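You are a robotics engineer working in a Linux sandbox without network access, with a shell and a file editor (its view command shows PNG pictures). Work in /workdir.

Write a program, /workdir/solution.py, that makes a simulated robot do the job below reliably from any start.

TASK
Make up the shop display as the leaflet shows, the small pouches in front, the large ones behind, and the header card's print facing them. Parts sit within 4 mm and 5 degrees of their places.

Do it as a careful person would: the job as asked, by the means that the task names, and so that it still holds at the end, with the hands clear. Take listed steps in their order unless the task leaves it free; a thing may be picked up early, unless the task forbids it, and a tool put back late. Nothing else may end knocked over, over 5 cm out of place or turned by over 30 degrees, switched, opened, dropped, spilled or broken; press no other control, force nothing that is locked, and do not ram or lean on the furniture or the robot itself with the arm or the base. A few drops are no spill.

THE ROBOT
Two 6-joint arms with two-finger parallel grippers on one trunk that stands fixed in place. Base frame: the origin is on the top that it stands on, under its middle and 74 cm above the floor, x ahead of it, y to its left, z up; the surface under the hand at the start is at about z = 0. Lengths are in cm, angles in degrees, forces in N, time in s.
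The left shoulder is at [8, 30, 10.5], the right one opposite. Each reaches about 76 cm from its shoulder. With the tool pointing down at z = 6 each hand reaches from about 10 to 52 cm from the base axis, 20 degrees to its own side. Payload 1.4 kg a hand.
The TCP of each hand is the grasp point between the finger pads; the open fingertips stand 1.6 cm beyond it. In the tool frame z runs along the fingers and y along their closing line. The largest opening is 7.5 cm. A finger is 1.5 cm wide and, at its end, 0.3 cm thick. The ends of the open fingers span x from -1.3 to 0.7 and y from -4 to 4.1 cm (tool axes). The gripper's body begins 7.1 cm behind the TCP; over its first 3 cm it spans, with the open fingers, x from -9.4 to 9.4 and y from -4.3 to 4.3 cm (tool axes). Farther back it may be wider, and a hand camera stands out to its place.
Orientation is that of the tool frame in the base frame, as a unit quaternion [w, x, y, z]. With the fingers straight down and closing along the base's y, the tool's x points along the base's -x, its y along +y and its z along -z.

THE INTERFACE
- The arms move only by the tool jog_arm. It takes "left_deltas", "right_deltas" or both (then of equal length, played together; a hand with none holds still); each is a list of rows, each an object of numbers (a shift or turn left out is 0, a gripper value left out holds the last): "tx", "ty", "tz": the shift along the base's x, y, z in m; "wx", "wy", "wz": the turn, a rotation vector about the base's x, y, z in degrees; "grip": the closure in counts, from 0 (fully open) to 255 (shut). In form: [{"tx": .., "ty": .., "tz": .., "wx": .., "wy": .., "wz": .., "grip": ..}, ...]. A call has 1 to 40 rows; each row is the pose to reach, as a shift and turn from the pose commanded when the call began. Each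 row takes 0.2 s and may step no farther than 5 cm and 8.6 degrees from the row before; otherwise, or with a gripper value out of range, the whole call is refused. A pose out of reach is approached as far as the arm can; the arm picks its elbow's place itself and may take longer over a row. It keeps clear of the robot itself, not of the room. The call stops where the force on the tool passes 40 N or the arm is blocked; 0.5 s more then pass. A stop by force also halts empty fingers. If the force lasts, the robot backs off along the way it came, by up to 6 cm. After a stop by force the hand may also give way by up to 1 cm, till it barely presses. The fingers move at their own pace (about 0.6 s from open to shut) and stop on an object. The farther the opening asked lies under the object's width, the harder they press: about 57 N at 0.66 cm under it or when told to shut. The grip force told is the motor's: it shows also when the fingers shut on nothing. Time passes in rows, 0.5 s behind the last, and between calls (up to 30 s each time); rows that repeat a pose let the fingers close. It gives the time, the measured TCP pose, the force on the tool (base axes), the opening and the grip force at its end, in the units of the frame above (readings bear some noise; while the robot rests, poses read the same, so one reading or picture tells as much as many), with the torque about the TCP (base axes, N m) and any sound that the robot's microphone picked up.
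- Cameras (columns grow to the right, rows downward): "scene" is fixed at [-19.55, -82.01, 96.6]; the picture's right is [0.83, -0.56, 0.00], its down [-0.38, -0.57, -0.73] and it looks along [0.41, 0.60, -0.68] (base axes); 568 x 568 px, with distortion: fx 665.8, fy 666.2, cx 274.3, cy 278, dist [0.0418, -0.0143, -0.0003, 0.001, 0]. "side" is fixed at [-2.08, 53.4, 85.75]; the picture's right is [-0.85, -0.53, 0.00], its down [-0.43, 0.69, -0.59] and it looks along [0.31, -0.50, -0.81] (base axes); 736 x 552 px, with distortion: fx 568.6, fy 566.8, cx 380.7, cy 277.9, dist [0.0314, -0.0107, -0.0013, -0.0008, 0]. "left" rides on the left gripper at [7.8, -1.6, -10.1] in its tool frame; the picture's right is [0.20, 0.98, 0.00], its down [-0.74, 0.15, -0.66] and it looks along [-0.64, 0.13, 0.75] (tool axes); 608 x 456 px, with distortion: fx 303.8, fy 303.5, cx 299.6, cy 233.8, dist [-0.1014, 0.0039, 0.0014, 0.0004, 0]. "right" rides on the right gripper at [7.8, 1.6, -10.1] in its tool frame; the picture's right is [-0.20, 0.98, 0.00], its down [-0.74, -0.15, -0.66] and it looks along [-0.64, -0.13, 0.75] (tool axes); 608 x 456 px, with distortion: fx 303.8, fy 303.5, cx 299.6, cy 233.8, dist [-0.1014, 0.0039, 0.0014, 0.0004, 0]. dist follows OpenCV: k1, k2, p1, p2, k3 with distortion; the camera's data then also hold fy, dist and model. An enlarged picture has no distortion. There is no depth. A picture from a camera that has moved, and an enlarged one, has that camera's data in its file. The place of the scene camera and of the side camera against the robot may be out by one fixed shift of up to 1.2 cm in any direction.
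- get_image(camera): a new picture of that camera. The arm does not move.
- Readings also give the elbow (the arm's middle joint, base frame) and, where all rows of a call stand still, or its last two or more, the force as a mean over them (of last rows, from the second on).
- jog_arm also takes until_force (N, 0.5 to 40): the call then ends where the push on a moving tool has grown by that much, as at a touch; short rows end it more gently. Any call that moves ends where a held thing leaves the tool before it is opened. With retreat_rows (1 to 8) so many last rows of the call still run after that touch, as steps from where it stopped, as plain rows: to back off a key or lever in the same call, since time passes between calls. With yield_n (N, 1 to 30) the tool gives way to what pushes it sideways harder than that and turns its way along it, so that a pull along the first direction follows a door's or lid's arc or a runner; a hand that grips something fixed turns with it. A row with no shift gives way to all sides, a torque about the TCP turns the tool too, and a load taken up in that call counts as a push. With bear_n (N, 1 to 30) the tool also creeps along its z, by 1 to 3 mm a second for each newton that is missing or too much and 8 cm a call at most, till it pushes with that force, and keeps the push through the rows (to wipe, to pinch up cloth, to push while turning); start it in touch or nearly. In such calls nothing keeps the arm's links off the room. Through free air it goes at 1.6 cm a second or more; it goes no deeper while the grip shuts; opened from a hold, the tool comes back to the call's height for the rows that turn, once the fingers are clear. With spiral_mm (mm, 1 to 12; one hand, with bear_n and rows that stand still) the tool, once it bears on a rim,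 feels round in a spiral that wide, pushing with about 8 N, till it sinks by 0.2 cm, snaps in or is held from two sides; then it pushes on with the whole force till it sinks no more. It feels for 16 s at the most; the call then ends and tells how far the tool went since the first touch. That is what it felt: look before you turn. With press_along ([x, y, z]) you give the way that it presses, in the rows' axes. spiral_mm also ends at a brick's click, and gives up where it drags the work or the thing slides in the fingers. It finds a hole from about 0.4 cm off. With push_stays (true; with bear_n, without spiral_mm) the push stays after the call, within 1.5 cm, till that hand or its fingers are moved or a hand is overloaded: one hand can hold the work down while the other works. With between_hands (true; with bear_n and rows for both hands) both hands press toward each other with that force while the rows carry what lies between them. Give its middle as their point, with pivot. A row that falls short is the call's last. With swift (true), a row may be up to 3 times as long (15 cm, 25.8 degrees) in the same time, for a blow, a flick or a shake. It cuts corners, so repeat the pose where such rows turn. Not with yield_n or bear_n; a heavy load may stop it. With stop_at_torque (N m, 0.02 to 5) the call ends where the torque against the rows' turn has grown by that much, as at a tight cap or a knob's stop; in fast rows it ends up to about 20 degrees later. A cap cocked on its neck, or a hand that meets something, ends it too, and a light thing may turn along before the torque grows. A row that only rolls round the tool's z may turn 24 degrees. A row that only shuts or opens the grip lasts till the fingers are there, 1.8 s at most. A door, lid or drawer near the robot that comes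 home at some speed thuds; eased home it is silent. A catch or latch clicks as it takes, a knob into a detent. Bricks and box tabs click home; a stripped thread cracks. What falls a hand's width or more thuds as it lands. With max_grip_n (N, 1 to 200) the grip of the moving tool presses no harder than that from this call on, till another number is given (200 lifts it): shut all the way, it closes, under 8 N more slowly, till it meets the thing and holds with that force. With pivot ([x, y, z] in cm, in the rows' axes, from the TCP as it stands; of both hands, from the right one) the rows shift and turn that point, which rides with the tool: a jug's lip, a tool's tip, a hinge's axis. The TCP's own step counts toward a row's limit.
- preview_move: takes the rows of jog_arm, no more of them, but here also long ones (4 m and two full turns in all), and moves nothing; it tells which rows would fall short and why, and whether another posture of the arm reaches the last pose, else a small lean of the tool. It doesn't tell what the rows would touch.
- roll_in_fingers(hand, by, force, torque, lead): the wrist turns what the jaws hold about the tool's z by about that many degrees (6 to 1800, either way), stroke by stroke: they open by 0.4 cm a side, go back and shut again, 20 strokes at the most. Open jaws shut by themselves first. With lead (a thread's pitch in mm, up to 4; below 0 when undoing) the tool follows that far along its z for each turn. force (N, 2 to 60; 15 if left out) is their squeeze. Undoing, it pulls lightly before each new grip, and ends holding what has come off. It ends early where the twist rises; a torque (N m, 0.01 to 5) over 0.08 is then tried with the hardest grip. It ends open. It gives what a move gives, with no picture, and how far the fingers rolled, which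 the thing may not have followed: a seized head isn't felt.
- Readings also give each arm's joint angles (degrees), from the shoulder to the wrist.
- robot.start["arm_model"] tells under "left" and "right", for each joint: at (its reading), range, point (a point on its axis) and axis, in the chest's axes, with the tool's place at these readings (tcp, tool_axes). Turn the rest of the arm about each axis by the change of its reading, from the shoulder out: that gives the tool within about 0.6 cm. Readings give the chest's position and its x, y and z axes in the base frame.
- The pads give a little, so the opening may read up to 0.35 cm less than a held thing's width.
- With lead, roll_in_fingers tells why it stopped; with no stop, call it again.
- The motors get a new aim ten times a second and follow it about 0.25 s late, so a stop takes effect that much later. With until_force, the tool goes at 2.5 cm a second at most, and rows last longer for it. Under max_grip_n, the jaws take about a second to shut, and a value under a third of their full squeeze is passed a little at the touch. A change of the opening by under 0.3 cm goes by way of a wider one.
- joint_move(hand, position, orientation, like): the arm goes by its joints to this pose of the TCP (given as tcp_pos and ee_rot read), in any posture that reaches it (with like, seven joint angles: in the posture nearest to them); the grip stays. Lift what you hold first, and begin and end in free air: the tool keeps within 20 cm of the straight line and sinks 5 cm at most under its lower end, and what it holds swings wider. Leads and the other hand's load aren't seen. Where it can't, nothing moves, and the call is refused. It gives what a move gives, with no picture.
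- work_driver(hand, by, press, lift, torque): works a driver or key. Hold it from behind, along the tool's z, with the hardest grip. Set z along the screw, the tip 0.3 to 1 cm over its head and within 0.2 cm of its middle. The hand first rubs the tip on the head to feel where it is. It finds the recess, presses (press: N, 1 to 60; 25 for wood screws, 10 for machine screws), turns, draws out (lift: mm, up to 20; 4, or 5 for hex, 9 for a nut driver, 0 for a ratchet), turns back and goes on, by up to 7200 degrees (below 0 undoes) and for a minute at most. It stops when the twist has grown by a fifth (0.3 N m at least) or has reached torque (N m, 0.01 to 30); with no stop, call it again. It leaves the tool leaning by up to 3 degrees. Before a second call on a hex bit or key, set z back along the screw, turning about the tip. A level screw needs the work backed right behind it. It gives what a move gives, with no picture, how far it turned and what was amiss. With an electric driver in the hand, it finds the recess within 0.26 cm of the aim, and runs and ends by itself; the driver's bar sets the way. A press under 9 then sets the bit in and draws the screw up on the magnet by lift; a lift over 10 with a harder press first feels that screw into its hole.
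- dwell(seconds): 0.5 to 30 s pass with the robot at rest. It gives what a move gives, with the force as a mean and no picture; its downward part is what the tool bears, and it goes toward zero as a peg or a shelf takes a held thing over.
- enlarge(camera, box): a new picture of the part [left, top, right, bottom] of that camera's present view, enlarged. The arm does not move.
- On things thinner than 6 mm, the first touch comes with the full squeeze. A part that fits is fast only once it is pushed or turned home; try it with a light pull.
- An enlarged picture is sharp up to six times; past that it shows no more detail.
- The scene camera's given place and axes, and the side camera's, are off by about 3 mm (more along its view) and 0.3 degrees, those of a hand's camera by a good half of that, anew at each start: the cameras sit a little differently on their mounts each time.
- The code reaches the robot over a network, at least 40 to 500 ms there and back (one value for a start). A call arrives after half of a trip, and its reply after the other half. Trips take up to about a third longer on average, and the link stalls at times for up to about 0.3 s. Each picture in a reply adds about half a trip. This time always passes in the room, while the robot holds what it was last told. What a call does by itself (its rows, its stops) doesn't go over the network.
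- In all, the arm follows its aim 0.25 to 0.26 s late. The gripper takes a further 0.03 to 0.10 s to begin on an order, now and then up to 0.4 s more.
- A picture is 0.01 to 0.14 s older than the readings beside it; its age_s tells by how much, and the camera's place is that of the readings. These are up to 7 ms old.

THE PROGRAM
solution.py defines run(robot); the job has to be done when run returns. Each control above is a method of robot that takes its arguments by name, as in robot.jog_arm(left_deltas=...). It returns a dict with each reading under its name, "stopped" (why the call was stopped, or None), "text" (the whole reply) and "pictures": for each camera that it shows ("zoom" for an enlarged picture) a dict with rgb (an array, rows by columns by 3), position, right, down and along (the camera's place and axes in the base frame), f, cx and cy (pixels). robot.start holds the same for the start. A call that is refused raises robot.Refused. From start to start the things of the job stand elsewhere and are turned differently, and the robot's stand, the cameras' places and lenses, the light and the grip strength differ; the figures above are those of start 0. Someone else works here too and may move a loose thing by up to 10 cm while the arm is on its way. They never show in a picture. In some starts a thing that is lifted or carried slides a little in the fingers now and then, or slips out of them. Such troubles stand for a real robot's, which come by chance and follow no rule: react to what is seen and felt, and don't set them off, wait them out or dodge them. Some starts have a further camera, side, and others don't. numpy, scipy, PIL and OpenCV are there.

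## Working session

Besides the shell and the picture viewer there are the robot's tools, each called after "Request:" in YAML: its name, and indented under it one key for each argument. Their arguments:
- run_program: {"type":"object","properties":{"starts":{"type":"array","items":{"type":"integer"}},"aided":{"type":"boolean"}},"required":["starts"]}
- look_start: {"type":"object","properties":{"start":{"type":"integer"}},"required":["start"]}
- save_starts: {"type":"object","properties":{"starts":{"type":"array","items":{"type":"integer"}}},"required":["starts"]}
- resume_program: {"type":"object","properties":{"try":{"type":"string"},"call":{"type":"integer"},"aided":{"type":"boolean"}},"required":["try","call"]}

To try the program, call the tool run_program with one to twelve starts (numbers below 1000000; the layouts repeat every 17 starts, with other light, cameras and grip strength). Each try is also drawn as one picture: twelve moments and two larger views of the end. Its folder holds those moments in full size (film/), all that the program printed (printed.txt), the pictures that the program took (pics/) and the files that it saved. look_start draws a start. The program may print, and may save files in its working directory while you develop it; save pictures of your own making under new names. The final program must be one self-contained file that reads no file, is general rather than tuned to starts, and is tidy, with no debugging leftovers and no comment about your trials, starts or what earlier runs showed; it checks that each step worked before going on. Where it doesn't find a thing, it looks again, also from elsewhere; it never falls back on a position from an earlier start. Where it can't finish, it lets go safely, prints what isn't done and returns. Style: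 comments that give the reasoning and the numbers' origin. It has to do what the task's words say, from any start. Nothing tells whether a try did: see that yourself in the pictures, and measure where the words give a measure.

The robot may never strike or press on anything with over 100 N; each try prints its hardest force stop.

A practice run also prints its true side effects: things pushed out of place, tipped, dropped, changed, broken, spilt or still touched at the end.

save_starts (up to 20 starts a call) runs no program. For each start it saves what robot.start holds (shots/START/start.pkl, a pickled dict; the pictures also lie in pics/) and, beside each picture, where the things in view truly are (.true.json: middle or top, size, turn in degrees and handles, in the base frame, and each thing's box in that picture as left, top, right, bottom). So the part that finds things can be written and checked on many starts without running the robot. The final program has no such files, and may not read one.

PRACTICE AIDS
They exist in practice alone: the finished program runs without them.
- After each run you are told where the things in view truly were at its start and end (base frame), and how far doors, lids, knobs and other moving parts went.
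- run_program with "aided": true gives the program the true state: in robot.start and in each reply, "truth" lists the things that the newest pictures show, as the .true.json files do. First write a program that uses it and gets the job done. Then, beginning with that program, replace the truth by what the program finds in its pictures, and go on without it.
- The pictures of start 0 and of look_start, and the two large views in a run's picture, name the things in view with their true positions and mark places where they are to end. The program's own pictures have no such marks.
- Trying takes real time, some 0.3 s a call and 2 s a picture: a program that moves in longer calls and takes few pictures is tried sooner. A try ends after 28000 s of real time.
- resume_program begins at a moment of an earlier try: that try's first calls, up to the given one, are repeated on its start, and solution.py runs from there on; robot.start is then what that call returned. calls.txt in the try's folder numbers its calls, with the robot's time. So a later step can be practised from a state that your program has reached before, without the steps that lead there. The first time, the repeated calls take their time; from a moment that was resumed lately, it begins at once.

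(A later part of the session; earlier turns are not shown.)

```bash
cd /workdir; cat src/g_bench.py src/h_survey.py
```

```text
# ------------------------------------------------------------------------- what is where

class Thing:
    """A solid, placed in the frame of what carries it: tray, rack, an arm, or None for the table.
    goal is its place in the tray, and origin the carrier and place that it was last taken from."""

    def __init__(self, name, solid, goal=None, carrier=None, local=None):
        self.name, self.solid, self.goal, self.carrier, self.local = name, solid, goal, carrier, local
        self.round, self.origin, self.failures = isinstance(solid, Round), None, 0

    @property
    def held(self):
        return isinstance(self.carrier, Arm)

    @property
    def placed(self):
        return isinstance(self.carrier, Thing) and self.carrier.solid is TRAY

    @property
    def known(self):
        return self.local is not None and (not isinstance(self.carrier, Thing) or self.carrier.known)

    @property
    def pose(self):
        return self.local if self.carrier is None else self.carrier.pose @ self.local

    def put(self, T, carrier=None):
        self.carrier, self.local = carrier, T if carrier is None else inv(carrier.pose) @ T

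    def points(self, T=None):
        """A lattice over its bounding box."""
        lattice = list(itertools.product(*np.linspace(self.solid.low, self.solid.high, 3).T))
        return apply(self.pose if T is None else T, lattice)


def models(things):
    return [(thing.solid, thing.pose) for thing in things if thing.known]


def in_sight(view, points, others):
    """Which of the points the camera has in its picture, with none of the others before them."""
    return view.shows(points)[1] & (cast(others, view.eye, unit(points - view.eye))[0] > norm(points - view.eye) - 0.5)


def behind(eye, points, centres, radii):
    """Which of the points are hidden from the eye by spheres; there may be a stack of sets of those."""
    along = (centres - eye) @ unit(points - eye).T
    return ((norm(centres - eye)[..., None] ** 2 - along ** 2 < radii[:, None] ** 2) & (along < norm(points - eye))).any(-2)


RIM = np.array([(x, y, TRAY_HEIGHT) for x in np.linspace(-13, 13, 5) for y in np.linspace(-10, 10, 5) if abs(x) > 12 or abs(y) > 9])
TRAY_BOXES = [((-TRAY_X, -TRAY_Y, 0), (TRAY_X, TRAY_Y, FLOOR)), ((-TRAY_X, -TRAY_Y, 0), (TRAY_X, WALL - TRAY_Y, TRAY_HEIGHT)),
              ((-TRAY_X, SLOT_Y - 0.5, 0), (TRAY_X, TRAY_Y, TRAY_HEIGHT)),
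              ((-TRAY_X, -TRAY_Y, 0), (WALL - TRAY_X, TRAY_Y, TRAY_HEIGHT)), ((TRAY_X - WALL, -TRAY_Y, 0), (TRAY_X, TRAY_Y, TRAY_HEIGHT))]
# The leaflet stands with its foot near the back wall; the side wall is over 54 cm to its left.
WALL_BOXES = [((LEAFLET_FOOT + 1, -150, 0), (60, 150, 150)), ((-150, 54, 0), (60, 100, 150))]
TALLEST = {"pouch": 11.0, "card": 17.5}


class Bench:
    """The things and the arms: where they are, and the moves and looks that keep that known."""

    def __init__(self, robot):
        self.robot, self.arms = robot, [Arm(robot, hand) for hand in ARM_BASE]
        self.lenses = {name: View(picture) for name, picture in robot.start["pictures"].items() if name not in ARM_BASE}
        self.tray, self.rack, self.leaflet = Thing("tray", TRAY), Thing("rack", RACK), Thing("leaflet", LEAFLET)
        goals = [shift(x, ROW_Y[1], FLOOR) @ turn(2, np.pi / 2) for x in CROSS_X] + [shift(0, y, FLOOR) for y in (*GUIDE_Y, SLOT_Y)]
        names = [f"short divider {n}" for n in (1, 2, 3)] + [f"long divider {n}" for n in (1, 2)] + ["header card"]
        self.cards = [Thing(name, solid, goal, self.rack, T) for name, goal, (solid, T) in zip(names, goals, RACKED)]
        self.pouches = [Thing(f"{size} {word} pouch", make_pouch(height, colour), shift(x, y, FLOOR))
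                        for size, height, y in zip(("small", "medium", "large"), POUCH_HEIGHTS, ROW_Y)
                        for (colour, word), x in zip(COLOURS.items(), COLUMN_X)]
        self.things = [self.tray, self.rack, self.leaflet] + self.cards + self.pouches

    def other(self, arm):
        return self.arms[arm is self.arms[0]]

    def group(self, carrier):
        return [thing for thing in self.things if thing is carrier or thing.carrier is carrier]

    def but(self, things):
        return models(thing for thing in self.things if thing not in things)

    # Keeping clear

    def spheres(self, arm, opening=None):
        load = [(*apply(thing.local, row[:3]), row[3]) for thing in self.group(arm) for row in spheres_in(thing.solid)]
        return spheres_of(arm.hand, arm.opening if opening is None else opening, load)

    def body(self, arm, q=None):
        """Centres and radii of the arm's spheres."""
        spheres = self.spheres(arm)
        return place_spheres(links(arm.base, arm.q if q is None else q), spheres), spheres[:, 4]

    def obstacles(self, arm, leave_out=(), postures=None, floor=0.0):
        """All that the arm could meet; the other arm as it stands, or in the given postures."""
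        other, boxes = self.other(arm), []
        rods = MAST + [(other.base[:3, 3] * (1, 1, 0), other.base[:3, 3], 5.0)]
        for q in [other.q] if postures is None else postures:
            # The robot keeps its arms 2.5 cm apart of itself.
            rods += [(centre, centre, radius + 2.5 + arm.shyness) for centre, radius in zip(*self.body(other, q)) if radius > 0.8]
        for thing in self.things:
            if not thing.known or thing in leave_out or thing.carrier is arm:
                continue
            if thing.round:
                rods.append((*apply(thing.pose, [UP, UP * (thing.solid.high[2] - POUCH_RADIUS)]), POUCH_RADIUS))
            elif thing is self.tray:
                boxes += [(thing.pose, *box) for box in TRAY_BOXES]
            elif thing is self.leaflet:
                boxes.append((thing.pose @ turn(1, LEAFLET_LEAN), (-0.8, -LEAFLET_HALF - 0.5, 0), (1, LEAFLET_HALF + 0.5, LEAFLET_LENGTH + 0.5)))
                boxes.append((thing.pose, (7, -LEAFLET_HALF, 0), (LEAFLET_FOOT, LEAFLET_HALF, 10)))
                boxes += [(thing.pose, *box) for box in WALL_BOXES]
            else:
                boxes.append((thing.pose, thing.solid.low, thing.solid.high))
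        # Behind the arms' feet nothing is in any picture.
        boxes.append((np.eye(4), (-60, -150, 0), (-25, 150, 150)))
        return Obstacles(boxes, rods, floor)

    def floor(self):
        """How high the hands must stay for the sake of things not found yet."""
        return max([TALLEST["pouch" if thing.round else "card"] for thing in self.cards + self.pouches if not thing.known] + [0])

    def planner(self, arm, floor=0.0, **choices):
        return Planner(arm, self.spheres(arm), self.obstacles(arm, floor=max(floor, self.floor()), **choices))

    def travel(self, arm, goals, margin=2.0, floor=0.0):
        """Go to the first of the goal angles to which there is a way."""
        planner = self.planner(arm, floor)
        for q, share in itertools.product(goals[:3], (1, 0.55)):
            corners = planner.way(arm.q, q, margin * share)
            if corners:
                arm.lead = np.zeros(6)
                return arm.follow(corners)
        raise NoWay(f"no clear way for the {arm.hand} arm")

    def park(self, arm, points, weights=1.0, postures=()):
        """Raise the arm to where it hides least of the points from the fixed cameras, and is clear
        of the other arm in these postures too."""
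        side = np.sign(arm.nominal[1, 3])
        q = np.array([(side * swing, *rest, 0, 0) for swing in range(-30, 76, 13)
                      for rest in ((-35, 35, 20), (-55, 30, 30), (-35, 0, 50), (-15, 0, 30))]) * DEG
        q = q[arm.room(q) > 0]
        clearance = self.planner(arm, TALLEST["card"], postures=[self.other(arm).q, *postures]).clearance(q)
        centres, radii = self.body(arm, q)
        cost = 2 * np.maximum(5 - clearance, 0) + 0.01 * norm(q - arm.q)
        for lens in self.lenses.values():
            cost += (behind(lens.eye, points, centres, radii + 1.5) * weights).mean(1)
        self.travel(arm, q[cost.argsort()], 3.0)

    # Looking

    def cover(self, view, own=None):
        for arm in self.arms:
            spheres = spheres_of(arm.hand, arm.opening)
            spheres = spheres[spheres[:, 0] <= 2] if arm is own else spheres
            view.cover_spheres(place_spheres(links(arm.base, arm.q), spheres), spheres[:, 4] + (0.4 if arm.sightings else 1.2))
        for a, b, radius in MAST + [(arm.base[:3, 3] * (1, 1, 0), arm.base[:3, 3] + (1, 0, 6), 4.5) for arm in self.arms]:
            view.cover_spheres(np.linspace(a, b, 20), [radius] * 20)
        return view

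    def look(self, arm):
        return self.cover(arm.look(), arm)

    def fixed_views(self, points=None):
        """New pictures of the fixed cameras; given points, enlargements from those that have them."""
        views = []
        for name, lens in self.lenses.items():
            if points is None:
                picture = self.robot.get_image(camera=name)["pictures"][name]
            elif lens.shows(points)[1].mean() > 0.6:
                pixels = lens.project(points)[0]
                box = np.clip([pixels.min(0) - 8, pixels.max(0) + 8], 0, (lens.width, lens.height))
                picture = self.robot.enlarge(camera=name, box=box.ravel().astype(int).tolist())["pictures"]["zoom"]
            else:
                continue
            views.append(self.cover(View(picture, lens.T)))
            views[-1].lens = lens
        return views

    def register(self, view, covariance):
        """Put a picture's camera where the tray in it says that it is."""
        group = self.group(self.tray)
        fit = Fit([view], models(group), self.but(group), view.eye, covariance)
        if fit.firm:
            view.T = inv(fit.M) @ view.T
        return fit

    def register_near(self, view):
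        """The same for a camera that is out by only some millimetres at the tray."""
        R = np.eye(6)
        R[:3, 3:] = np.cross(np.eye(3), view.eye - self.tray.pose[:3, 3]).T
        return self.register(view, R @ spread(0.5, 0.6) @ R.T)

    def follow_up(self, views, thing, covariance):
        """Fit a thing that stands on the table, with all in it, near where it was last seen."""
        group, T = self.group(thing), flatten(thing.pose)
        fit = Fit(views, moved(T @ inv(thing.pose), models(group)), self.but(group), T[:3, 3], covariance)
        if fit.firm:
            thing.put(fit.M @ T)
        return fit

    def viewpoints(self, arm, points, leave_out, reach=(22, 36), merit=None, postures=()):
        """Angles, in free air, from which the hand's camera sees the points, best first. The other arm
        is to be in the postures meanwhile, and in the last of them for the picture."""
        postures = [self.other(arm).q, *postures]
        q = np.vstack([arm.q, arm.looking_at(points.mean(0), *reach)])
        q = q[self.planner(arm, TALLEST["pouch"], postures=postures).clearance(q) > (3 if arm.sightings else 5)][:120]
        others, scores = self.but(leave_out), []
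        blockers = place_spheres(links(self.other(arm).base, postures[-1]), ARM_SPHERES), ARM_SPHERES[:, 4] + 1
        for angles in q:
            view = arm.preview(angles)
            seen = in_sight(view, points, others) & ~behind(view.eye, points, *blockers)
            scores.append(seen.mean() ** 2 * (merit(angles, view) if merit else 1) / (1 + 0.05 * norm(angles - arm.q)))
        return q[np.argsort(scores)[::-1]]
# ----------------------------------------------------------------------- finding it all

TABLE_PLACES = {"tray": grid((12, 56), (-24, 42), 2), "rack": grid((10, 72), (-20, 66), 2),
                "leaflet": grid((36, 76), (-24, 50), 2.5), "pouch": grid((0, 68), (-52, 36), 1.2)}
WORK_AREA = grid((10, 60), (-40, 60), 5) + 3 * UP
# A pouch in clear view of one camera gains 60 to 125.
SEEN_POUCH = 35


class Surveyor(Bench):
    """Finds the things in the fixed cameras' pictures, and with the hands' where those don't do."""

    def get_ready(self):
        self.locate_leaflet([self.cover(View(self.robot.start["pictures"][name])) for name in self.lenses])
        # A hand may start right beside things, so it first goes straight up.
        for arm in self.arms:
            arm.follow(arm.column(arm.pose, 26 - arm.pose[2, 3]), 2.0)

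    def survey(self):
        """Find everything that isn't in a hand."""
        views = self.overview()
        self.locate_leaflet(views)
        self.locate_tray(views)
        self.locate_rack(views)
        self.locate_pouches(views)
        # What contradicts the models now is the room's or the light's doing, and no news later.
        for view, odd in zip(views, Survey(views).contradictions(self.but(()))):
            view.lens.clutter = cv2.dilate(odd.astype(np.uint8), np.ones((3, 3))) > 0
        for arm in self.arms:
            if not arm.calibrated:
                self.calibrate(arm)
        self.complete(views)

    def glance(self):
        """Has anything been moved? A pouch that has, by 4 cm, gives 20 to 400 cells."""
        views = self.fixed_views()
        if sum((odd & ~view.lens.clutter).sum() for view, odd in zip(views, Survey(views).contradictions(self.but(())))) > 18:
            raise Surprise("something has been moved")

    def overview(self, points=WORK_AREA, before=()):
        """Fixed pictures with the arms out of the way, most of all of what was hidden before."""
        weights = 0.15 ** sum(view.shows(points)[1] for view in before)
        for arm in self.arms:
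            self.park(arm, points, weights)
        return self.fixed_views()

    def locate_leaflet(self, views):
        _, T = find_leaflet(views, TABLE_PLACES["leaflet"], [])
        fitted, fit = best_fitting(views, [T], [(LEAFLET, np.eye(4))], [], spread((0.8, 0.8, 0.6), (0.4, 0.4, 1.5)))
        self.leaflet.put(fitted if fit.good else T)

    def locate_tray(self, views):
        """The tray fixes the frame of all else: the cameras are put where it shows them to be."""
        group = self.group(self.tray)
        contents = [(TRAY, np.eye(4))] + [(thing.solid, thing.local) for thing in group[1:]]
        for _ in range(3):
            survey, others = Survey(views), self.but(group)
            T, _ = find_tray(survey, survey.layer(others), TABLE_PLACES["tray"], contents, others)
            zooms = self.fixed_views(self.tray.points(T)) or views
            T, fit = best_fitting(zooms, [T, T @ turn(2, np.pi)], contents, others, spread(0.7, (0.4, 0.4, 1.5)))
            if fit.good and fit.expected > 300:
                break
            views += self.overview(before=views)
        if not fit.good:
            raise Surprise("the tray can't be found")
        self.tray.put(T)
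        for zoom in zooms:
            self.register(zoom, spread(1.0, 0.3))
            zoom.lens.T = zoom.T
        for view in views:
            view.T = view.lens.T

    def locate_rack(self, views):
        group, survey = self.group(self.rack), Survey(views)
        contents = [(RACK, np.eye(4))] + [(card.solid, card.local) for card in group[1:]]
        others = self.but(group)
        T, fit = find_rack(survey, survey.layer(others), TABLE_PLACES["rack"], contents, others, [self.rack.pose] if self.rack.known else [])
        self.rack.local = T if fit.good else None

    def locate_pouches(self, views):
        """Those outside the tray. One that shows too little is put down as not found."""
        loose, survey = [pouch for pouch in self.pouches if pouch.carrier is None], Survey(views)
        found = find_pouches(survey, survey.layer(self.but(loose)), TABLE_PLACES["pouch"], [pouch.solid for pouch in loose])
        for pouch, (gain, place) in zip(loose, found):
            pouch.local = shift(*place) if gain > SEEN_POUCH else None

    def complete(self, views):
        """Look with the hands for what is still missing, where the pictures so far showed least."""
        points = grid((4, 68), (-48, 64), 4) + 3 * UP
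        points = points[self.obstacles(self.arms[0], postures=[]).distance(points) > 1]
        tried = np.ones(len(points))
        for _ in range(6):
            # The pouches stand together, and the rack is to the left of the tray.
            if not self.rack.known:
                locate, near, far = self.locate_rack, [self.tray.pose[:3, 3] + (5, 30, 0)], 25
            elif not all(pouch.known for pouch in self.pouches):
                locate, near, far = self.locate_pouches, [thing.pose[:3, 3] for thing in [self.tray] + self.pouches if thing.known], 8
            else:
                return
            need = (tried * np.exp(-norm(points[:, None] - near).min(1) / far)
                    * 0.3 ** sum(in_sight(view, points, self.but(())) for view in views))
            patches = norm(points[:, None] - points) < 11
            patch = patches[(patches @ need).argmax()]
            tried[patch] *= 0.3
            arm = self.arms[int(points[patch, 1].mean() < 0)]
            self.travel(arm, self.viewpoints(arm, points[patch], (), (28, 42)), 3, TALLEST["pouch"])
            views.append(self.look(arm))
            locate(views)

    def calibrate(self, arm):
        """Learn the arm's errors from looks at the tray, each from where the model is least sure."""
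        def news(q, view):
            J = arm.sensitivity(q - arm.errors[:6])
            return np.linalg.slogdet(np.eye(6) + np.linalg.solve(2 * arm.REST, J @ arm.doubt @ J.T))[1]

        arm.sightings, front = [], 0
        arm.calibrate()
        for _ in range(12):
            goals = self.viewpoints(arm, apply(self.tray.pose, RIM), [self.tray], merit=news)
            self.travel(arm, goals, 3 if arm.sightings else 4.5, TALLEST["pouch"])
            view = self.look(arm)
            J = arm.sensitivity(arm.reading)
            self.register(view, 2.5 * J @ arm.doubt @ J.T + 4 * arm.REST)
            fit = self.register(view, 9 * arm.REST)
            if fit.firm:
                arm.sightings.append((arm.reading, view.T, fit.information))
                arm.calibrate()
                # From this near, the slot and the labels tell front from back beyond doubt.
                back = Fit([view], [(TRAY, self.tray.pose @ turn(2, np.pi))], self.but([self.tray]), view.eye, arm.REST, False)
                front += fit.share - back.share
            if len(arm.sightings) == 6:
                if front < 0:
                    self.tray.put(self.tray.pose @ turn(2, np.pi))
                self.park(arm, WORK_AREA)
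                self.glance()
                arm.calibrated = True
                return
        raise Surprise(f"the {arm.hand} hand's camera doesn't find the tray")
```

```bash
cd /workdir; cat src/i_choose.py
```

```text
# ------------------------------------------------------------- choosing grips and hands

# grip: the tool in the thing's frame. before, after: the thing's bearing (yaw, lean) where it is
# taken and where it is left; after is None if it has to change hands first. place: a spot on the
# table, or None for its goal.
Plan = namedtuple("Plan", "cost arm grip before after place")
DEPTH = TRAY_HEIGHT - FLOOR


def grips_of(thing):
    """Ways to hold it, and what speaks against each: a long lever and a slanting tool."""
    top = thing.solid.high[2]
    if thing.round:
        # The pads then lie on the band, where the pouch is a plain cylinder.
        rows = [(0, top - 2.0, 0, tilt) for tilt in (-10, *range(0, 73, 8))]
    elif thing.solid is HEADER:
        rows = itertools.product((-11.2, -10, -8.5, -7, -5, -2.5, 0, 2.5, 5, 7, 8.5, 10, 11.2),
                                 (5, 7, 9, 10.5, 12, 13.5, 15), (0, 180), range(-100, 101, 10))
    else:
        # Between the slots, and 2.2 cm deep.
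        rows = itertools.product((-9.5, -3.2, 3.2, 9.5) if thing.solid is LONG else (-6.2, -0.8, 0, 0.8, 6.2),
                                 [top - 0.6], (0, 180), range(-24, 49, 8))
    x, z, yaw, tilt = np.array(list(rows), float).T
    grips = shifts(np.c_[x, 0 * x, z]) @ pointing(yaw * DEG, tilt * DEG)
    costs = (tilt / (70 if thing.solid is HEADER else 25)) ** 2 + (x / 9) ** 2
    if not thing.round:
        # The card has to stay a centimetre before the gripper's body and the camera's bracket.
        local = np.array([apply(inv(grip), spheres_in(thing.solid)[:, :3]) for grip in grips])
        x, z = local[..., 0], local[..., 2]
        costs[((z < -5) & (x > -11) & (x < 2) | (z < -8.2) & (x > -11) & (x < 11.5)).any(1)] = np.inf
    return grips[np.isfinite(costs)], costs[np.isfinite(costs)]


def bearings(thing, taking):
    """A pouch may face any way and a divider either way. Cards may lean a little, which helps
    the wrist and gets the gripper's body past the header."""
    if thing.round:
        return np.array([(yaw, 0) for yaw in range(0, 360, 15)]) * DEG
    return np.array(list(itertools.product((0,) if taking or thing.solid is HEADER else (0, 180), (0, -3, 3, -9, 9)))) * DEG


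def upright(thing):
    return thing.pose @ turn(0, -np.arcsin(thing.local[2, 1]))


def depth_at(thing, taking):
    """How deep it sits where it is taken or left."""
    return RACK_DEPTH if taking and not thing.placed else DEPTH


def posed(thing, T, taking, bearing, height):
    """The thing at T, turned to its bearing and raised. A slot has 1 mm of play, so a card can
    lean the more, the less of it is in; it is left standing upright."""
    most = 0.1 / max(depth_at(thing, taking) - height, 0.5) * (1 if taking else np.clip(height - 0.5, 0, 1))
    return shift(z=height) @ T @ turn(2, bearing[..., 0]) @ turn(0, np.clip(bearing[..., 1], -most, most))


def backing(arm, thing, tools):
    """The tool poses from which the open hand comes to these, and to which it goes back. They
    tilt outward where the wrist can't do otherwise."""
    if thing.solid is HEADER or thing.held and thing.carrier is not arm:
        backed = tools @ shift(z=-8)
    else:
        # Over a pouch the fingertips are then higher than any other pouch.
        height = np.maximum(13.3 - tools[..., 2, 3], 4.8) if thing.round else np.full(tools.shape[:-2], 5.5)
        backed = shifts(height[..., None] * UP) @ tools
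    flat = backed.reshape(-1, 4, 4)
    step = Rotation.from_rotvec(5 * DEG * np.cross(unit((flat[:, :3, 3] - arm.base[:3, 3]) * (1, 1, 0)), UP)).as_matrix()
    for _ in range(5):
        short = arm.angles(flat)[:, 3] > arm.limits[3, 1] - 5 * DEG
        flat[short, :3, :3] = step[short] @ flat[short, :3, :3]
    return flat.reshape(backed.shape)


def gape(thing, taking):
    """The fingers' opening round it: wide for finding it, narrow among others in the tray."""
    wide, narrow = (6.8, 5.8) if thing.round else (4.5, 2.6) if thing.solid is HEADER else (2.2, 1.5)
    return wide if taking and not thing.placed else narrow


def hands_apart(hand, grips, other_hand, other_grip):
    """The gap between two hands that hold one card, for each of the first hand's grips."""
    a, b = (spheres[spheres[:, 0] == 6, 1:] for spheres in (spheres_of(hand, 4.5), spheres_of(other_hand, 4.5)))
    centres = apply(other_grip, b[:, :3])
    return np.array([(norm(apply(grip, a[:, None, :3]) - centres) - a[:, None, 3] - b[:, 3]).min() for grip in grips])


class Chooser(Surveyor):
    """Works out which hand takes a thing, and how, so that it can also set it down."""

    def source(self, thing, plan, height=0.0):
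        return posed(thing, upright(thing), True, plan.before, height)

    def target(self, thing, plan, height=0.0):
        return posed(thing, self.tray.pose @ thing.goal if plan.place is None else plan.place, False, plan.after, height)

    def rate(self, arm, thing, T, grips, taking):
        """For each grip on the thing at T, its least cost from near obstacles and joint limits,
        and the bearing that gives it. After failures, chance has a say, so that others get tried."""
        choices, depth = bearings(thing, taking), depth_at(thing, taking)
        low, middle, high = (posed(thing, T, taking, choices, height)[:, None] @ grips for height in (0, depth / 2, depth + 1))
        q = arm.angles(np.stack([low, middle, high, backing(arm, thing, low)]))
        room, costs = arm.room(q).min(0), np.full(low.shape[:2], np.inf)
        within = room > 2.5 * DEG
        if within.any():
            planner = Planner(arm, spheres_of(arm.hand, gape(thing, taking)), self.obstacles(arm, [thing], postures=[]))
            clearance = np.min([planner.clearance(part[within]) for part in (q[0], q[2], q[3], (q[0] + q[3]) / 2)], 0)
            costs[within] = (np.where(clearance > 0.1, 1.5 * np.maximum(1.5 - clearance, 0) ** 2, np.inf)
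                             + np.maximum(1.5 - room[within] / (8 * DEG), 0) ** 2)
        costs += (choices[:, 1, None] / (9 * DEG)) ** 2 + RNG.uniform(0, max(thing.failures - 1, 0), costs.shape)
        return costs.min(0), choices[costs.argmin(0)]

    def takings(self, arm, thing, T):
        """Grips, their costs and the bearings for taking it from T."""
        grips, costs = grips_of(thing)
        cost, before = self.rate(arm, thing, T, grips, True)
        return grips, costs + cost, before

    def best_plan(self, arm, thing, takings, place=None):
        grips, costs, before = takings
        cost, after = self.rate(arm, thing, self.tray.pose @ thing.goal if place is None else place, grips, False)
        best = (costs + cost).argmin()
        return Plan(costs[best] + cost[best], arm, grips[best], before[best], after[best], place)

    def plan(self, thing):
        """The best plan to bring it to its goal. A pouch may be set down on the way, for the other
        hand or for another grip, and a card may change hands in the air."""
        if thing.held:
            takings = {thing.carrier: (inv(thing.local)[None], np.zeros(1), np.zeros((1, 2)))}
        else:
            takings = {arm: self.takings(arm, thing, upright(thing)) for arm in self.arms}
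        plans = [self.best_plan(arm, thing, takings[arm]) for arm in takings]
        first = min(takings, key=lambda arm: takings[arm][1].min())
        grips, costs, before = takings[first]
        if not thing.round:
            best = costs.argmin()
            plans.append(Plan(costs[best] + 20, first, grips[best], before[best], None, None))
        elif min(plan.cost for plan in plans) > 3.5:
            for place in self.free_spots(thing, first):
                there = self.best_plan(first, thing, takings[first], place)
                if np.isfinite(there.cost):
                    onward = min(self.best_plan(arm, thing, self.takings(arm, thing, place)).cost for arm in self.arms)
                    plans.append(there._replace(cost=there.cost + min(onward, 20) + 1.5))
        plan = min(plans, key=lambda plan: plan.cost)
        if not np.isfinite(plan.cost):
            raise Trouble(f"no hand can bring the {thing.name} to its place")
        return plan

    def free_spots(self, thing, arm):
        """Spots in good reach of both arms, between things that are known to stand on the table."""
        standing = [other.pose[:2, 3] for other in self.things if other.known] + [base[:2, 3] for base in ARM_BASE.values()]
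        hull, spots = ConvexHull(standing).equations, grid((10, 50), (-36, 36), 2)
        spots = spots[(spots[:, :2] @ hull[:, :2].T + hull[:, 2] < 0).all(1) & (norm(spots - thing.pose[:3, 3]) > 5)]
        room = self.obstacles(arm, [thing], postures=[]).distance(spots + 4.5 * UP)
        reach = np.max([np.abs(norm(spots[:, :2] - base[:2, 3]) - 36) for base in ARM_BASE.values()], 0)
        costs, chosen = np.where(room > 4.2, reach, np.inf), []
        while len(chosen) < 10 and np.isfinite(costs.min()):
            chosen.append(spots[costs.argmin()])
            costs[norm(spots - chosen[-1]) < 5] = np.inf
        return shifts(np.reshape(chosen, (-1, 3)))

    def meeting(self, card):
        """A pose in the air, and a grip, for the other hand to take over a card: a grip with which
        it can put the card in, or else one that leaves room for a better grip of the first hand."""
        giver, taker = card.carrier, self.other(card.carrier)
        grips, costs = grips_of(card)
        onward = {arm: costs + self.rate(arm, card, self.tray.pose @ card.goal, grips, False)[0] for arm in self.arms}
        apart = hands_apart(taker.hand, grips, giver.hand, inv(card.local))
        fallback = costs + 10 + onward[giver].min()
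        fallback[hands_apart(taker.hand, grips, giver.hand, grips[onward[giver].argmin()]) < 4.5] = np.inf
        costs = np.minimum(onward[taker], fallback) + np.where(apart > 3.5, 0.3 * np.maximum(7 - apart, 0), np.inf)
        chosen = [i for i in costs.argsort()[:60] if np.isfinite(costs[i])]
        grips, costs = grips[chosen], costs[chosen]

        count = 3000
        tilts = RNG.normal(size=(2, count)) * 25 * DEG
        poses = (shifts(RNG.uniform((18, -18, 14), (50, 25, 32), (count, 3))) @ turn(2, RNG.uniform(0, 2 * np.pi, count))
                 @ turn(0, tilts[0]) @ turn(1, tilts[1]))
        gives = giver.angles(np.stack([poses @ inv(card.local) @ shift(z=z) for z in (0, -8)], 1))
        usable = giver.room(gives).min(1) > 8 * DEG
        poses, gives = poses[usable], gives[usable]
        takes = taker.angles(np.stack([poses[:, None] @ grips @ shift(z=z) for z in (0, -8)], 2))
        room = np.minimum(taker.room(takes).min(2), giver.room(gives).min(1)[:, None])
        costs = np.where(room > 8 * DEG, costs + 15 * DEG / np.abs(room), np.inf)
        for i, j in zip(*np.unravel_index(costs.argsort(None)[:400], costs.shape)):
            if (np.isfinite(costs[i, j]) and self.planner(giver, TALLEST["pouch"], postures=[]).clearance(gives[i]).min() > 3
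                    and Planner(taker, spheres_of(taker.hand, 4.5), self.obstacles(taker, [card], gives[i])).clearance(takes[i, j]).min() > 1):
                return gives[i, 0], takes[i, j], grips[j]
        raise Trouble(f"the hands can't pass on the {card.name}")
```

```bash
cd /workdir; cat src/j_handle.py src/k_job.py
```

```text
# ------------------------------------------------------------------- picking and placing

TIPS = np.array([(0, 0, 1.6), (0, 0, -1.6)])


def in_fingers(thing, opening):
    """The opening reads 4.2 on a pouch, 0.2 on a card and 0 on nothing."""
    return 3.6 < opening < 4.9 if thing.round else 0.08 < opening < 0.55


def foot(thing):
    """The points that go in first: a pouch's middle, a card's two corners."""
    return np.outer([0] if thing.round else [-1, 1], (thing.solid.high[0], 0, 0))


class Handler(Chooser):
    """Takes a thing and sets it down, measuring each step in close-up pictures."""

    # Measuring

    def sight(self, arm, thing):
        """Find a thing exactly, as this arm reckons, before it is gripped."""
        view, carrier = self.look(arm), thing.carrier
        if isinstance(carrier, Thing) and not self.follow_up([view], carrier, spread((1.0, 1.0, 0.4), (0.6, 0.6, 2.5))).firm:
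            raise Surprise(f"the {carrier.name} isn't where it was")
        T, others = thing.pose, self.but([thing])
        if carrier is None:
            T, colour = shift(*T[:2, 3], 0), thing.solid.materials[0]
            fits = {height: Fit([view], [(make_pouch(height, colour), T)], others, T[:3, 3], spread((0.9, 0.9, 0.3), (0.8, 0.8, 0)))
                    for height in POUCH_HEIGHTS}
            fit = fits[thing.solid.high[2]]
            if not fit.good or fit.share < max(other.share for other in fits.values()) - 0.05:
                raise Surprise(f"the {thing.name} isn't where it was")
        else:
            leeway = (0.5, 1.0) if thing.held else (0.2, 0.5) if thing.round else ((0.3, 0.05, 0.05), (1.0, 0.1, 0.2))
            fit = Fit([view], [(thing.solid, T)], others, T[:3, 3], spread(*leeway, T))
        if fit.good:
            thing.put(fit.M @ T, carrier)

    def views_of_tray(self, arm, thing):
        """Pictures whose cameras are all placed by the tray, as this arm reckons it. The hand's
        own camera sees a card edge on, so for a card the other cameras look too."""
        view = self.look(arm)
        views = [view] if self.follow_up([view], self.tray, spread((0.6, 0.6, 0.3), (0.5, 0.5, 1.2))).firm else []
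        if not thing.round or not views:
            more = [self.look(self.other(arm))] + self.fixed_views(np.vstack([self.tray.points(), thing.points()]))
            views += [view for view in more if self.register_near(view).firm]
        if not views:
            raise Surprise("the tray isn't where it was")
        return views

    def measure(self, thing, views):
        """Find how the thing lies in the fingers. The pads fix its middle plane, but for the error
        of the camera's mount; within that plane it may be as before, or have slid."""
        arm, level = thing.carrier, thing.local.copy()
        if not in_fingers(thing, arm.opening):
            raise Surprise(f"the {thing.name} has slipped out")
        level[1, :3] = unit(level[1, :3] * (1, 1, 0) if thing.round else level[1, :3] * (0, 1, 0))
        u, _, vt = np.linalg.svd(level[:3, :3] * [[1], [100], [1]])
        T, tool = arm.pose @ pose(u @ vt, level[:3, 3] * (1, 0, 1)), arm.pose
        still, slid = (Fit(views, [(thing.solid, T)], self.but([thing]), tool[:3, 3], spread((cm, 0.08, cm), (0.4, angle, 0.4), tool))
                       for cm, angle in ((0.2, 0.8), (0.9, 6)))
        fit = slid if slid.share > still.share + 0.04 else still
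        if fit.good:
            thing.put(fit.M @ T, arm)
        return fit.good

    def inspect(self, thing, views):
        """Measure how a thing stands in the tray; False if the pictures show that it isn't there."""
        T, others = thing.pose, self.but([thing])
        if thing.round:
            T = self.tray.pose @ shift(*thing.local[:2, 3], FLOOR)
            leeways = ((0.25, 0.25, 0.03), (0.2, 0.2, 0)), (0.7, (8, 8, 0))
        else:
            leeways = ((0.12, 0.04, 0.05), (1.0, 0.1, 0.05)), ((0.2, 0.2, 0.8), (2, 2, 0.5))
        seated, loose = (Fit(views, [(thing.solid, T)], others, T[:3, 3], spread(*leeway, T)) for leeway in leeways)
        fit = loose if loose.share > seated.share + 0.15 else seated
        if fit.good:
            thing.put(fit.M @ T, self.tray)
        return fit.expected < 40 or fit.share > 0.4

    # Gripping

    def close_on(self, arm, thing, tool):
        """From the backed pose to the tool pose, and shut; or else back again."""
        backed = backing(arm, thing, tool)
        try:
            arm.line(backed, between(tool, backed, 1.0)[2], pace=1.5)
            arm.settle(TIPS, 0.2, 2)
            arm.line(tool)
            arm.settle(TIPS, 0.15, 2)
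            arm.grip(0)
            if not in_fingers(thing, arm.opening):
                raise Surprise(f"the fingers missed the {thing.name}")
        except Trouble:
            self.back_off(arm, thing, backed)
            raise

    def back_off(self, arm, thing, backed, taking=True):
        arm.relax()
        arm.grip(gape(thing, taking))
        arm.line(backed, pace=1.5)

    def let_go(self, thing, carrier):
        arm = thing.carrier
        thing.put(thing.pose, carrier)
        self.back_off(arm, thing, backing(arm, thing, arm.pose), False)

    def lift(self, arm):
        """Straight up, as far as the arm can, till fingers and load are higher than any pouch."""
        centres, radii = self.body(arm)
        height = TALLEST["pouch"] + 1 - (centres[:, 2] - radii)[self.spheres(arm)[:, 0] == 6].min()
        if height > 0.5:
            arm.follow(arm.column(forward(arm.base, arm.aim), height), 1.5)

    # Moving things

    def make_room(self, thing, plan):
        """The other hand keeps out of the way; when a card is to go in, it watches from the side."""
        arm, watcher = plan.arm, self.other(plan.arm)
        poses = [] if thing.held else [self.source(thing, plan)]
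        poses += [] if plan.after is None else [self.target(thing, plan), self.target(thing, plan, DEPTH + 0.6)]
        tools = np.array(poses) @ plan.grip
        postures = arm.angles(np.array([*backing(arm, thing, tools[:2]), *tools]))
        postures, T = postures[np.isfinite(postures).all(1)], poses[-1]

        def broadside(_, view):
            return (0.2 + abs(unit(view.eye - T[:3, 3]) @ T[:3, 1])) / norm(view.eye - T[:3, 3])

        if not thing.round and plan.after is not None:
            points = np.vstack([thing.points(T)[::3], apply(self.tray.pose, RIM)])
            with suppress(NoWay):
                return self.travel(watcher, self.viewpoints(watcher, points, self.group(self.tray), (26, 48), broadside, postures), 2.5)
        way = np.vstack([np.linspace(postures[0], postures[1], 4), postures])
        if self.planner(watcher, postures=way).clearance(watcher.q) < 1.5:
            self.park(watcher, thing.points(T), postures=way)

    def fetch(self, thing, plan):
        arm = plan.arm
        arm.grip(gape(thing, True))
        self.travel(arm, [arm.angles(backing(arm, thing, self.source(thing, plan) @ plan.grip))], floor=TALLEST["pouch"])
        self.glance()
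        self.sight(arm, thing)
        tool, lifted = (self.source(thing, plan, height) @ plan.grip for height in (0, depth_at(thing, True) + 1))
        self.close_on(arm, thing, tool)
        thing.origin, thing.carrier, thing.local = (thing.carrier, thing.local), arm, inv(plan.grip)
        arm.line(lifted, pace=0.8)
        self.lift(arm)

    def pass_on(self, card):
        giver, taker = card.carrier, self.other(card.carrier)
        gives, takes, grip = self.meeting(card)
        self.park(taker, WORK_AREA, postures=np.linspace(giver.q, gives, 4))
        self.travel(giver, [gives], floor=TALLEST["pouch"])
        taker.grip(gape(card, True))
        self.travel(taker, [takes[1]], floor=TALLEST["pouch"])
        self.sight(taker, card)
        self.close_on(taker, card, card.pose @ grip)
        card.carrier, card.local = taker, inv(grip)
        self.back_off(giver, card, giver.pose @ shift(z=-8))

    def bring(self, thing, plan):
        """Carry it to 3 cm over the tray's rim; that leaves room in case it has slid down."""
        arm = plan.arm
        column = arm.column(self.target(thing, plan, DEPTH + 1.0) @ inv(thing.local), 6.0, thing.local[:3, 3])
        self.travel(arm, column[::-2], floor=TALLEST["pouch"])
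        arm.follow([arm.aim] + [q for q in column[::-1] if forward(arm.base, q)[2, 3] < arm.pose[2, 3]][:-2], 1.5)

    def lower(self, thing, T, tolerance, tries=3, pace=0.6):
        """Move the held thing to T. Friction leaves it up to 2 mm high; if more, it has met something."""
        arm = thing.carrier
        arm.line(T @ inv(thing.local), pace=pace)
        arm.settle(apply(thing.local, foot(thing)), tolerance, tries)
        if (apply(thing.pose, foot(thing)) - apply(T, foot(thing)))[:, 2].max() > 0.38:
            raise Trouble(f"the {thing.name} doesn't go in")

    def locate_held(self, thing, plan):
        views = self.views_of_tray(plan.arm, thing) if plan.place is None else [self.look(plan.arm)]
        return self.measure(thing, views)

    def stand(self, pouch, plan):
        arm = plan.arm
        if not self.locate_held(pouch, plan):
            raise Trouble(f"the {pouch.name} isn't seen in the fingers")
        self.lower(pouch, self.target(pouch, plan, DEPTH + 0.5), 0.25, pace=1.0)
        self.lower(pouch, self.target(pouch, plan, DEPTH - 0.8), 0.3, 2)
        self.lower(pouch, self.target(pouch, plan, 0.7), 0.3, 2, 1.0)
        self.locate_held(pouch, plan)
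        self.lower(pouch, self.target(pouch, plan, 0.45), 0.1, 4)
        arm.line(shift(z=-0.55) @ forward(arm.base, arm.aim), pace=0.4)
        self.let_go(pouch, self.tray if plan.place is None else None)
        if plan.place is None and not self.inspect(pouch, self.views_of_tray(arm, pouch)):
            raise Surprise(f"the {pouch.name} isn't where it was set down")

    def insert(self, card, plan):
        """A card is only 2 mm shorter than its place. So one end goes in first, a little inside
        its wall, and slides up to that; the other end is then sure to clear its own."""
        arm, half = plan.arm, card.solid.high[0]
        play, extra = 0.2 if card.solid is HEADER else 0.1, 0.08 * (card.failures % 3)

        def at(end, height, inside, rise):
            slope = shift(end * (half + play - inside)) @ turn(1, end * rise / (2 * half)) @ shift(-end * half)
            return self.target(card, plan, height) @ slope

        end = max((-1, 1), key=lambda end: arm.room(arm.angles(at(end, DEPTH + 0.6, 0.28, 1.0) @ inv(card.local))))
        seen = self.locate_held(card, plan)
        self.lower(card, at(end, DEPTH + 0.6, 0.28 + extra, 1.0), 0.12, 4)
        if not (self.locate_held(card, plan) or seen):
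            raise Trouble(f"the {card.name} isn't seen in the fingers")
        self.lower(card, at(end, DEPTH + 0.25, 0.28 + extra, 1.0), 0.12, 4)
        self.lower(card, at(end, DEPTH - 0.6, 0.28 + extra, 1.0), 0.12, 2)
        self.lower(card, at(end, DEPTH - 0.6, -0.12 - extra, 1.0), 0.12, 3)
        self.lower(card, at(end, DEPTH - 1.2, -0.12 - extra, 0.0), 0.12, 2)
        self.lower(card, at(end, 0.8, play, 0.0), 0.15, 2)
        self.locate_held(card, plan)
        self.lower(card, at(end, 0.4, play, 0.0), 0.1, 2)
        arm.line(at(end, -0.35, play, 0.0) @ inv(card.local), pace=0.4)
        if apply(inv(self.tray.pose) @ card.pose, foot(card))[:, 2].max() > FLOOR + 0.35:
            raise Trouble(f"the {card.name} doesn't go home")
        self.let_go(card, self.tray)
        card.local = card.goal @ turn(2, plan.after[0])

    def move(self, thing):
        """One stage of its way to its goal."""
        plan = self.plan(thing)
        if not thing.held or plan.after is not None:
            self.make_room(thing, plan)
        if not thing.held:
            self.fetch(thing, plan)
        if plan.after is None:
            return self.pass_on(thing)
        self.bring(thing, plan)
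        return (self.stand if thing.round else self.insert)(thing, plan)
# --------------------------------------------------------------------------------- the job

def offset(thing):
    """How far its middle is from its place in the tray, or infinity if it leans by over 3.5 degrees."""
    if not thing.placed or slant(thing.local) > 3.5 * DEG:
        return np.inf
    middle = UP * thing.solid.high[2] / 2
    return norm(apply(thing.local, middle) - apply(thing.goal, middle))


class Worker(Handler):
    """Goes through the leaflet's steps, and gets over what goes wrong on the way."""

    def __init__(self, robot):
        super().__init__(robot)
        self.order = self.cards[3:5] + self.cards[:3] + self.pouches + self.cards[5:]
        self.doubtful = True

    def persist(self, step, thing=None, tries=8):
        """Do a step; after any trouble get clear, look things over if need be, and try again."""
        for attempt in range(tries):
            try:
                if attempt:
                    self.get_clear()
                if self.doubtful:
                    self.survey()
                    self.doubtful = False
                return step()
            except Trouble as trouble:
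                print(f"{trouble}; trying again" if attempt < tries - 1 else trouble)
                self.doubtful |= isinstance(trouble, Surprise) or attempt % 3 == 2
                if thing:
                    thing.failures += 1
        raise GiveUp

    def get_clear(self):
        for thing in self.order:
            if thing.held and not in_fingers(thing, thing.carrier.opening):
                (thing.carrier, thing.local), self.doubtful = thing.origin, True
        for arm in self.arms:
            arm.relax()
            self.lift(arm)

    def place(self, thing, tolerance):
        """Till it is in its place. The pictures are good to a millimetre, so that much is kept in
        hand of the 4 mm; after two more tries a little less will do."""
        def step():
            for stage in range(6):
                if offset(thing) < max(tolerance, 0.32 * (stage > 2)):
                    return
                if not thing.known:
                    raise Surprise(f"the {thing.name} can't be found")
                self.move(thing)
            raise Trouble(f"the {thing.name} doesn't get to its place")

        self.persist(step, thing)

    def check(self):
        """Measure all that is in the tray, from both hands and the fixed cameras."""
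        points, views = np.vstack([thing.points() for thing in self.group(self.tray)]), []
        for arm in self.arms:
            self.park(self.other(arm), points)
            self.travel(arm, self.viewpoints(arm, points, self.group(self.tray), (24, 34), lambda _, view: 0.1 - view.T[2, 2]),
                        floor=TALLEST["pouch"])
            views.append(self.look(arm))
        self.park(self.arms[1], points)
        self.glance()
        views = [view for view in views + self.fixed_views(points) if self.register_near(view).firm]
        if not views:
            raise Surprise("the tray isn't where it was")
        for thing in self.group(self.tray)[1:]:
            if not self.inspect(thing, views):
                raise Surprise(f"the {thing.name} isn't where it was set down")

    def work(self):
        self.get_ready()
        # The header would be in the way of putting a pouch right, so there is a check before it too.
        for steps in (self.order[:-1], self.order):
            for tolerance in (0.25, 0.32, 0.32):
                due = [thing for thing in steps if offset(thing) >= (0.32 if thing.placed else tolerance)]
                if not due:
                    break
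                for thing in due:
                    self.place(thing, tolerance)
                self.persist(self.check, tries=3)

    def let_go_safely(self):
        """What is still in a hand goes back down where it came from."""
        with suppress(Trouble):
            self.get_clear()
        for thing in self.order:
            if thing.held:
                arm, (carrier, local) = thing.carrier, thing.origin
                T = local if carrier is None else carrier.pose @ local
                turned = T @ turn(2, np.arange(0, 360, 15 if thing.round else 180) * DEG) @ inv(thing.local)
                tool = turned[arm.room(arm.angles(turned)).argmax()]
                with suppress(Trouble):
                    self.travel(arm, arm.column(tool, 6.0)[:2:-1])
                    arm.line(tool, pace=0.5)
                with suppress(Trouble):
                    self.let_go(thing, carrier)
        for arm in self.arms:
            with suppress(Trouble):
                self.park(arm, WORK_AREA)


def run(robot):
    worker = Worker(robot)
    with suppress(GiveUp, Trouble):
        worker.work()
    undone = [thing.name for thing in worker.order if offset(thing) > 0.4]
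    if undone:
        worker.let_go_safely()
        print("Not done:", ", ".join(undone))
    else:
        print("The display is made up.")
```

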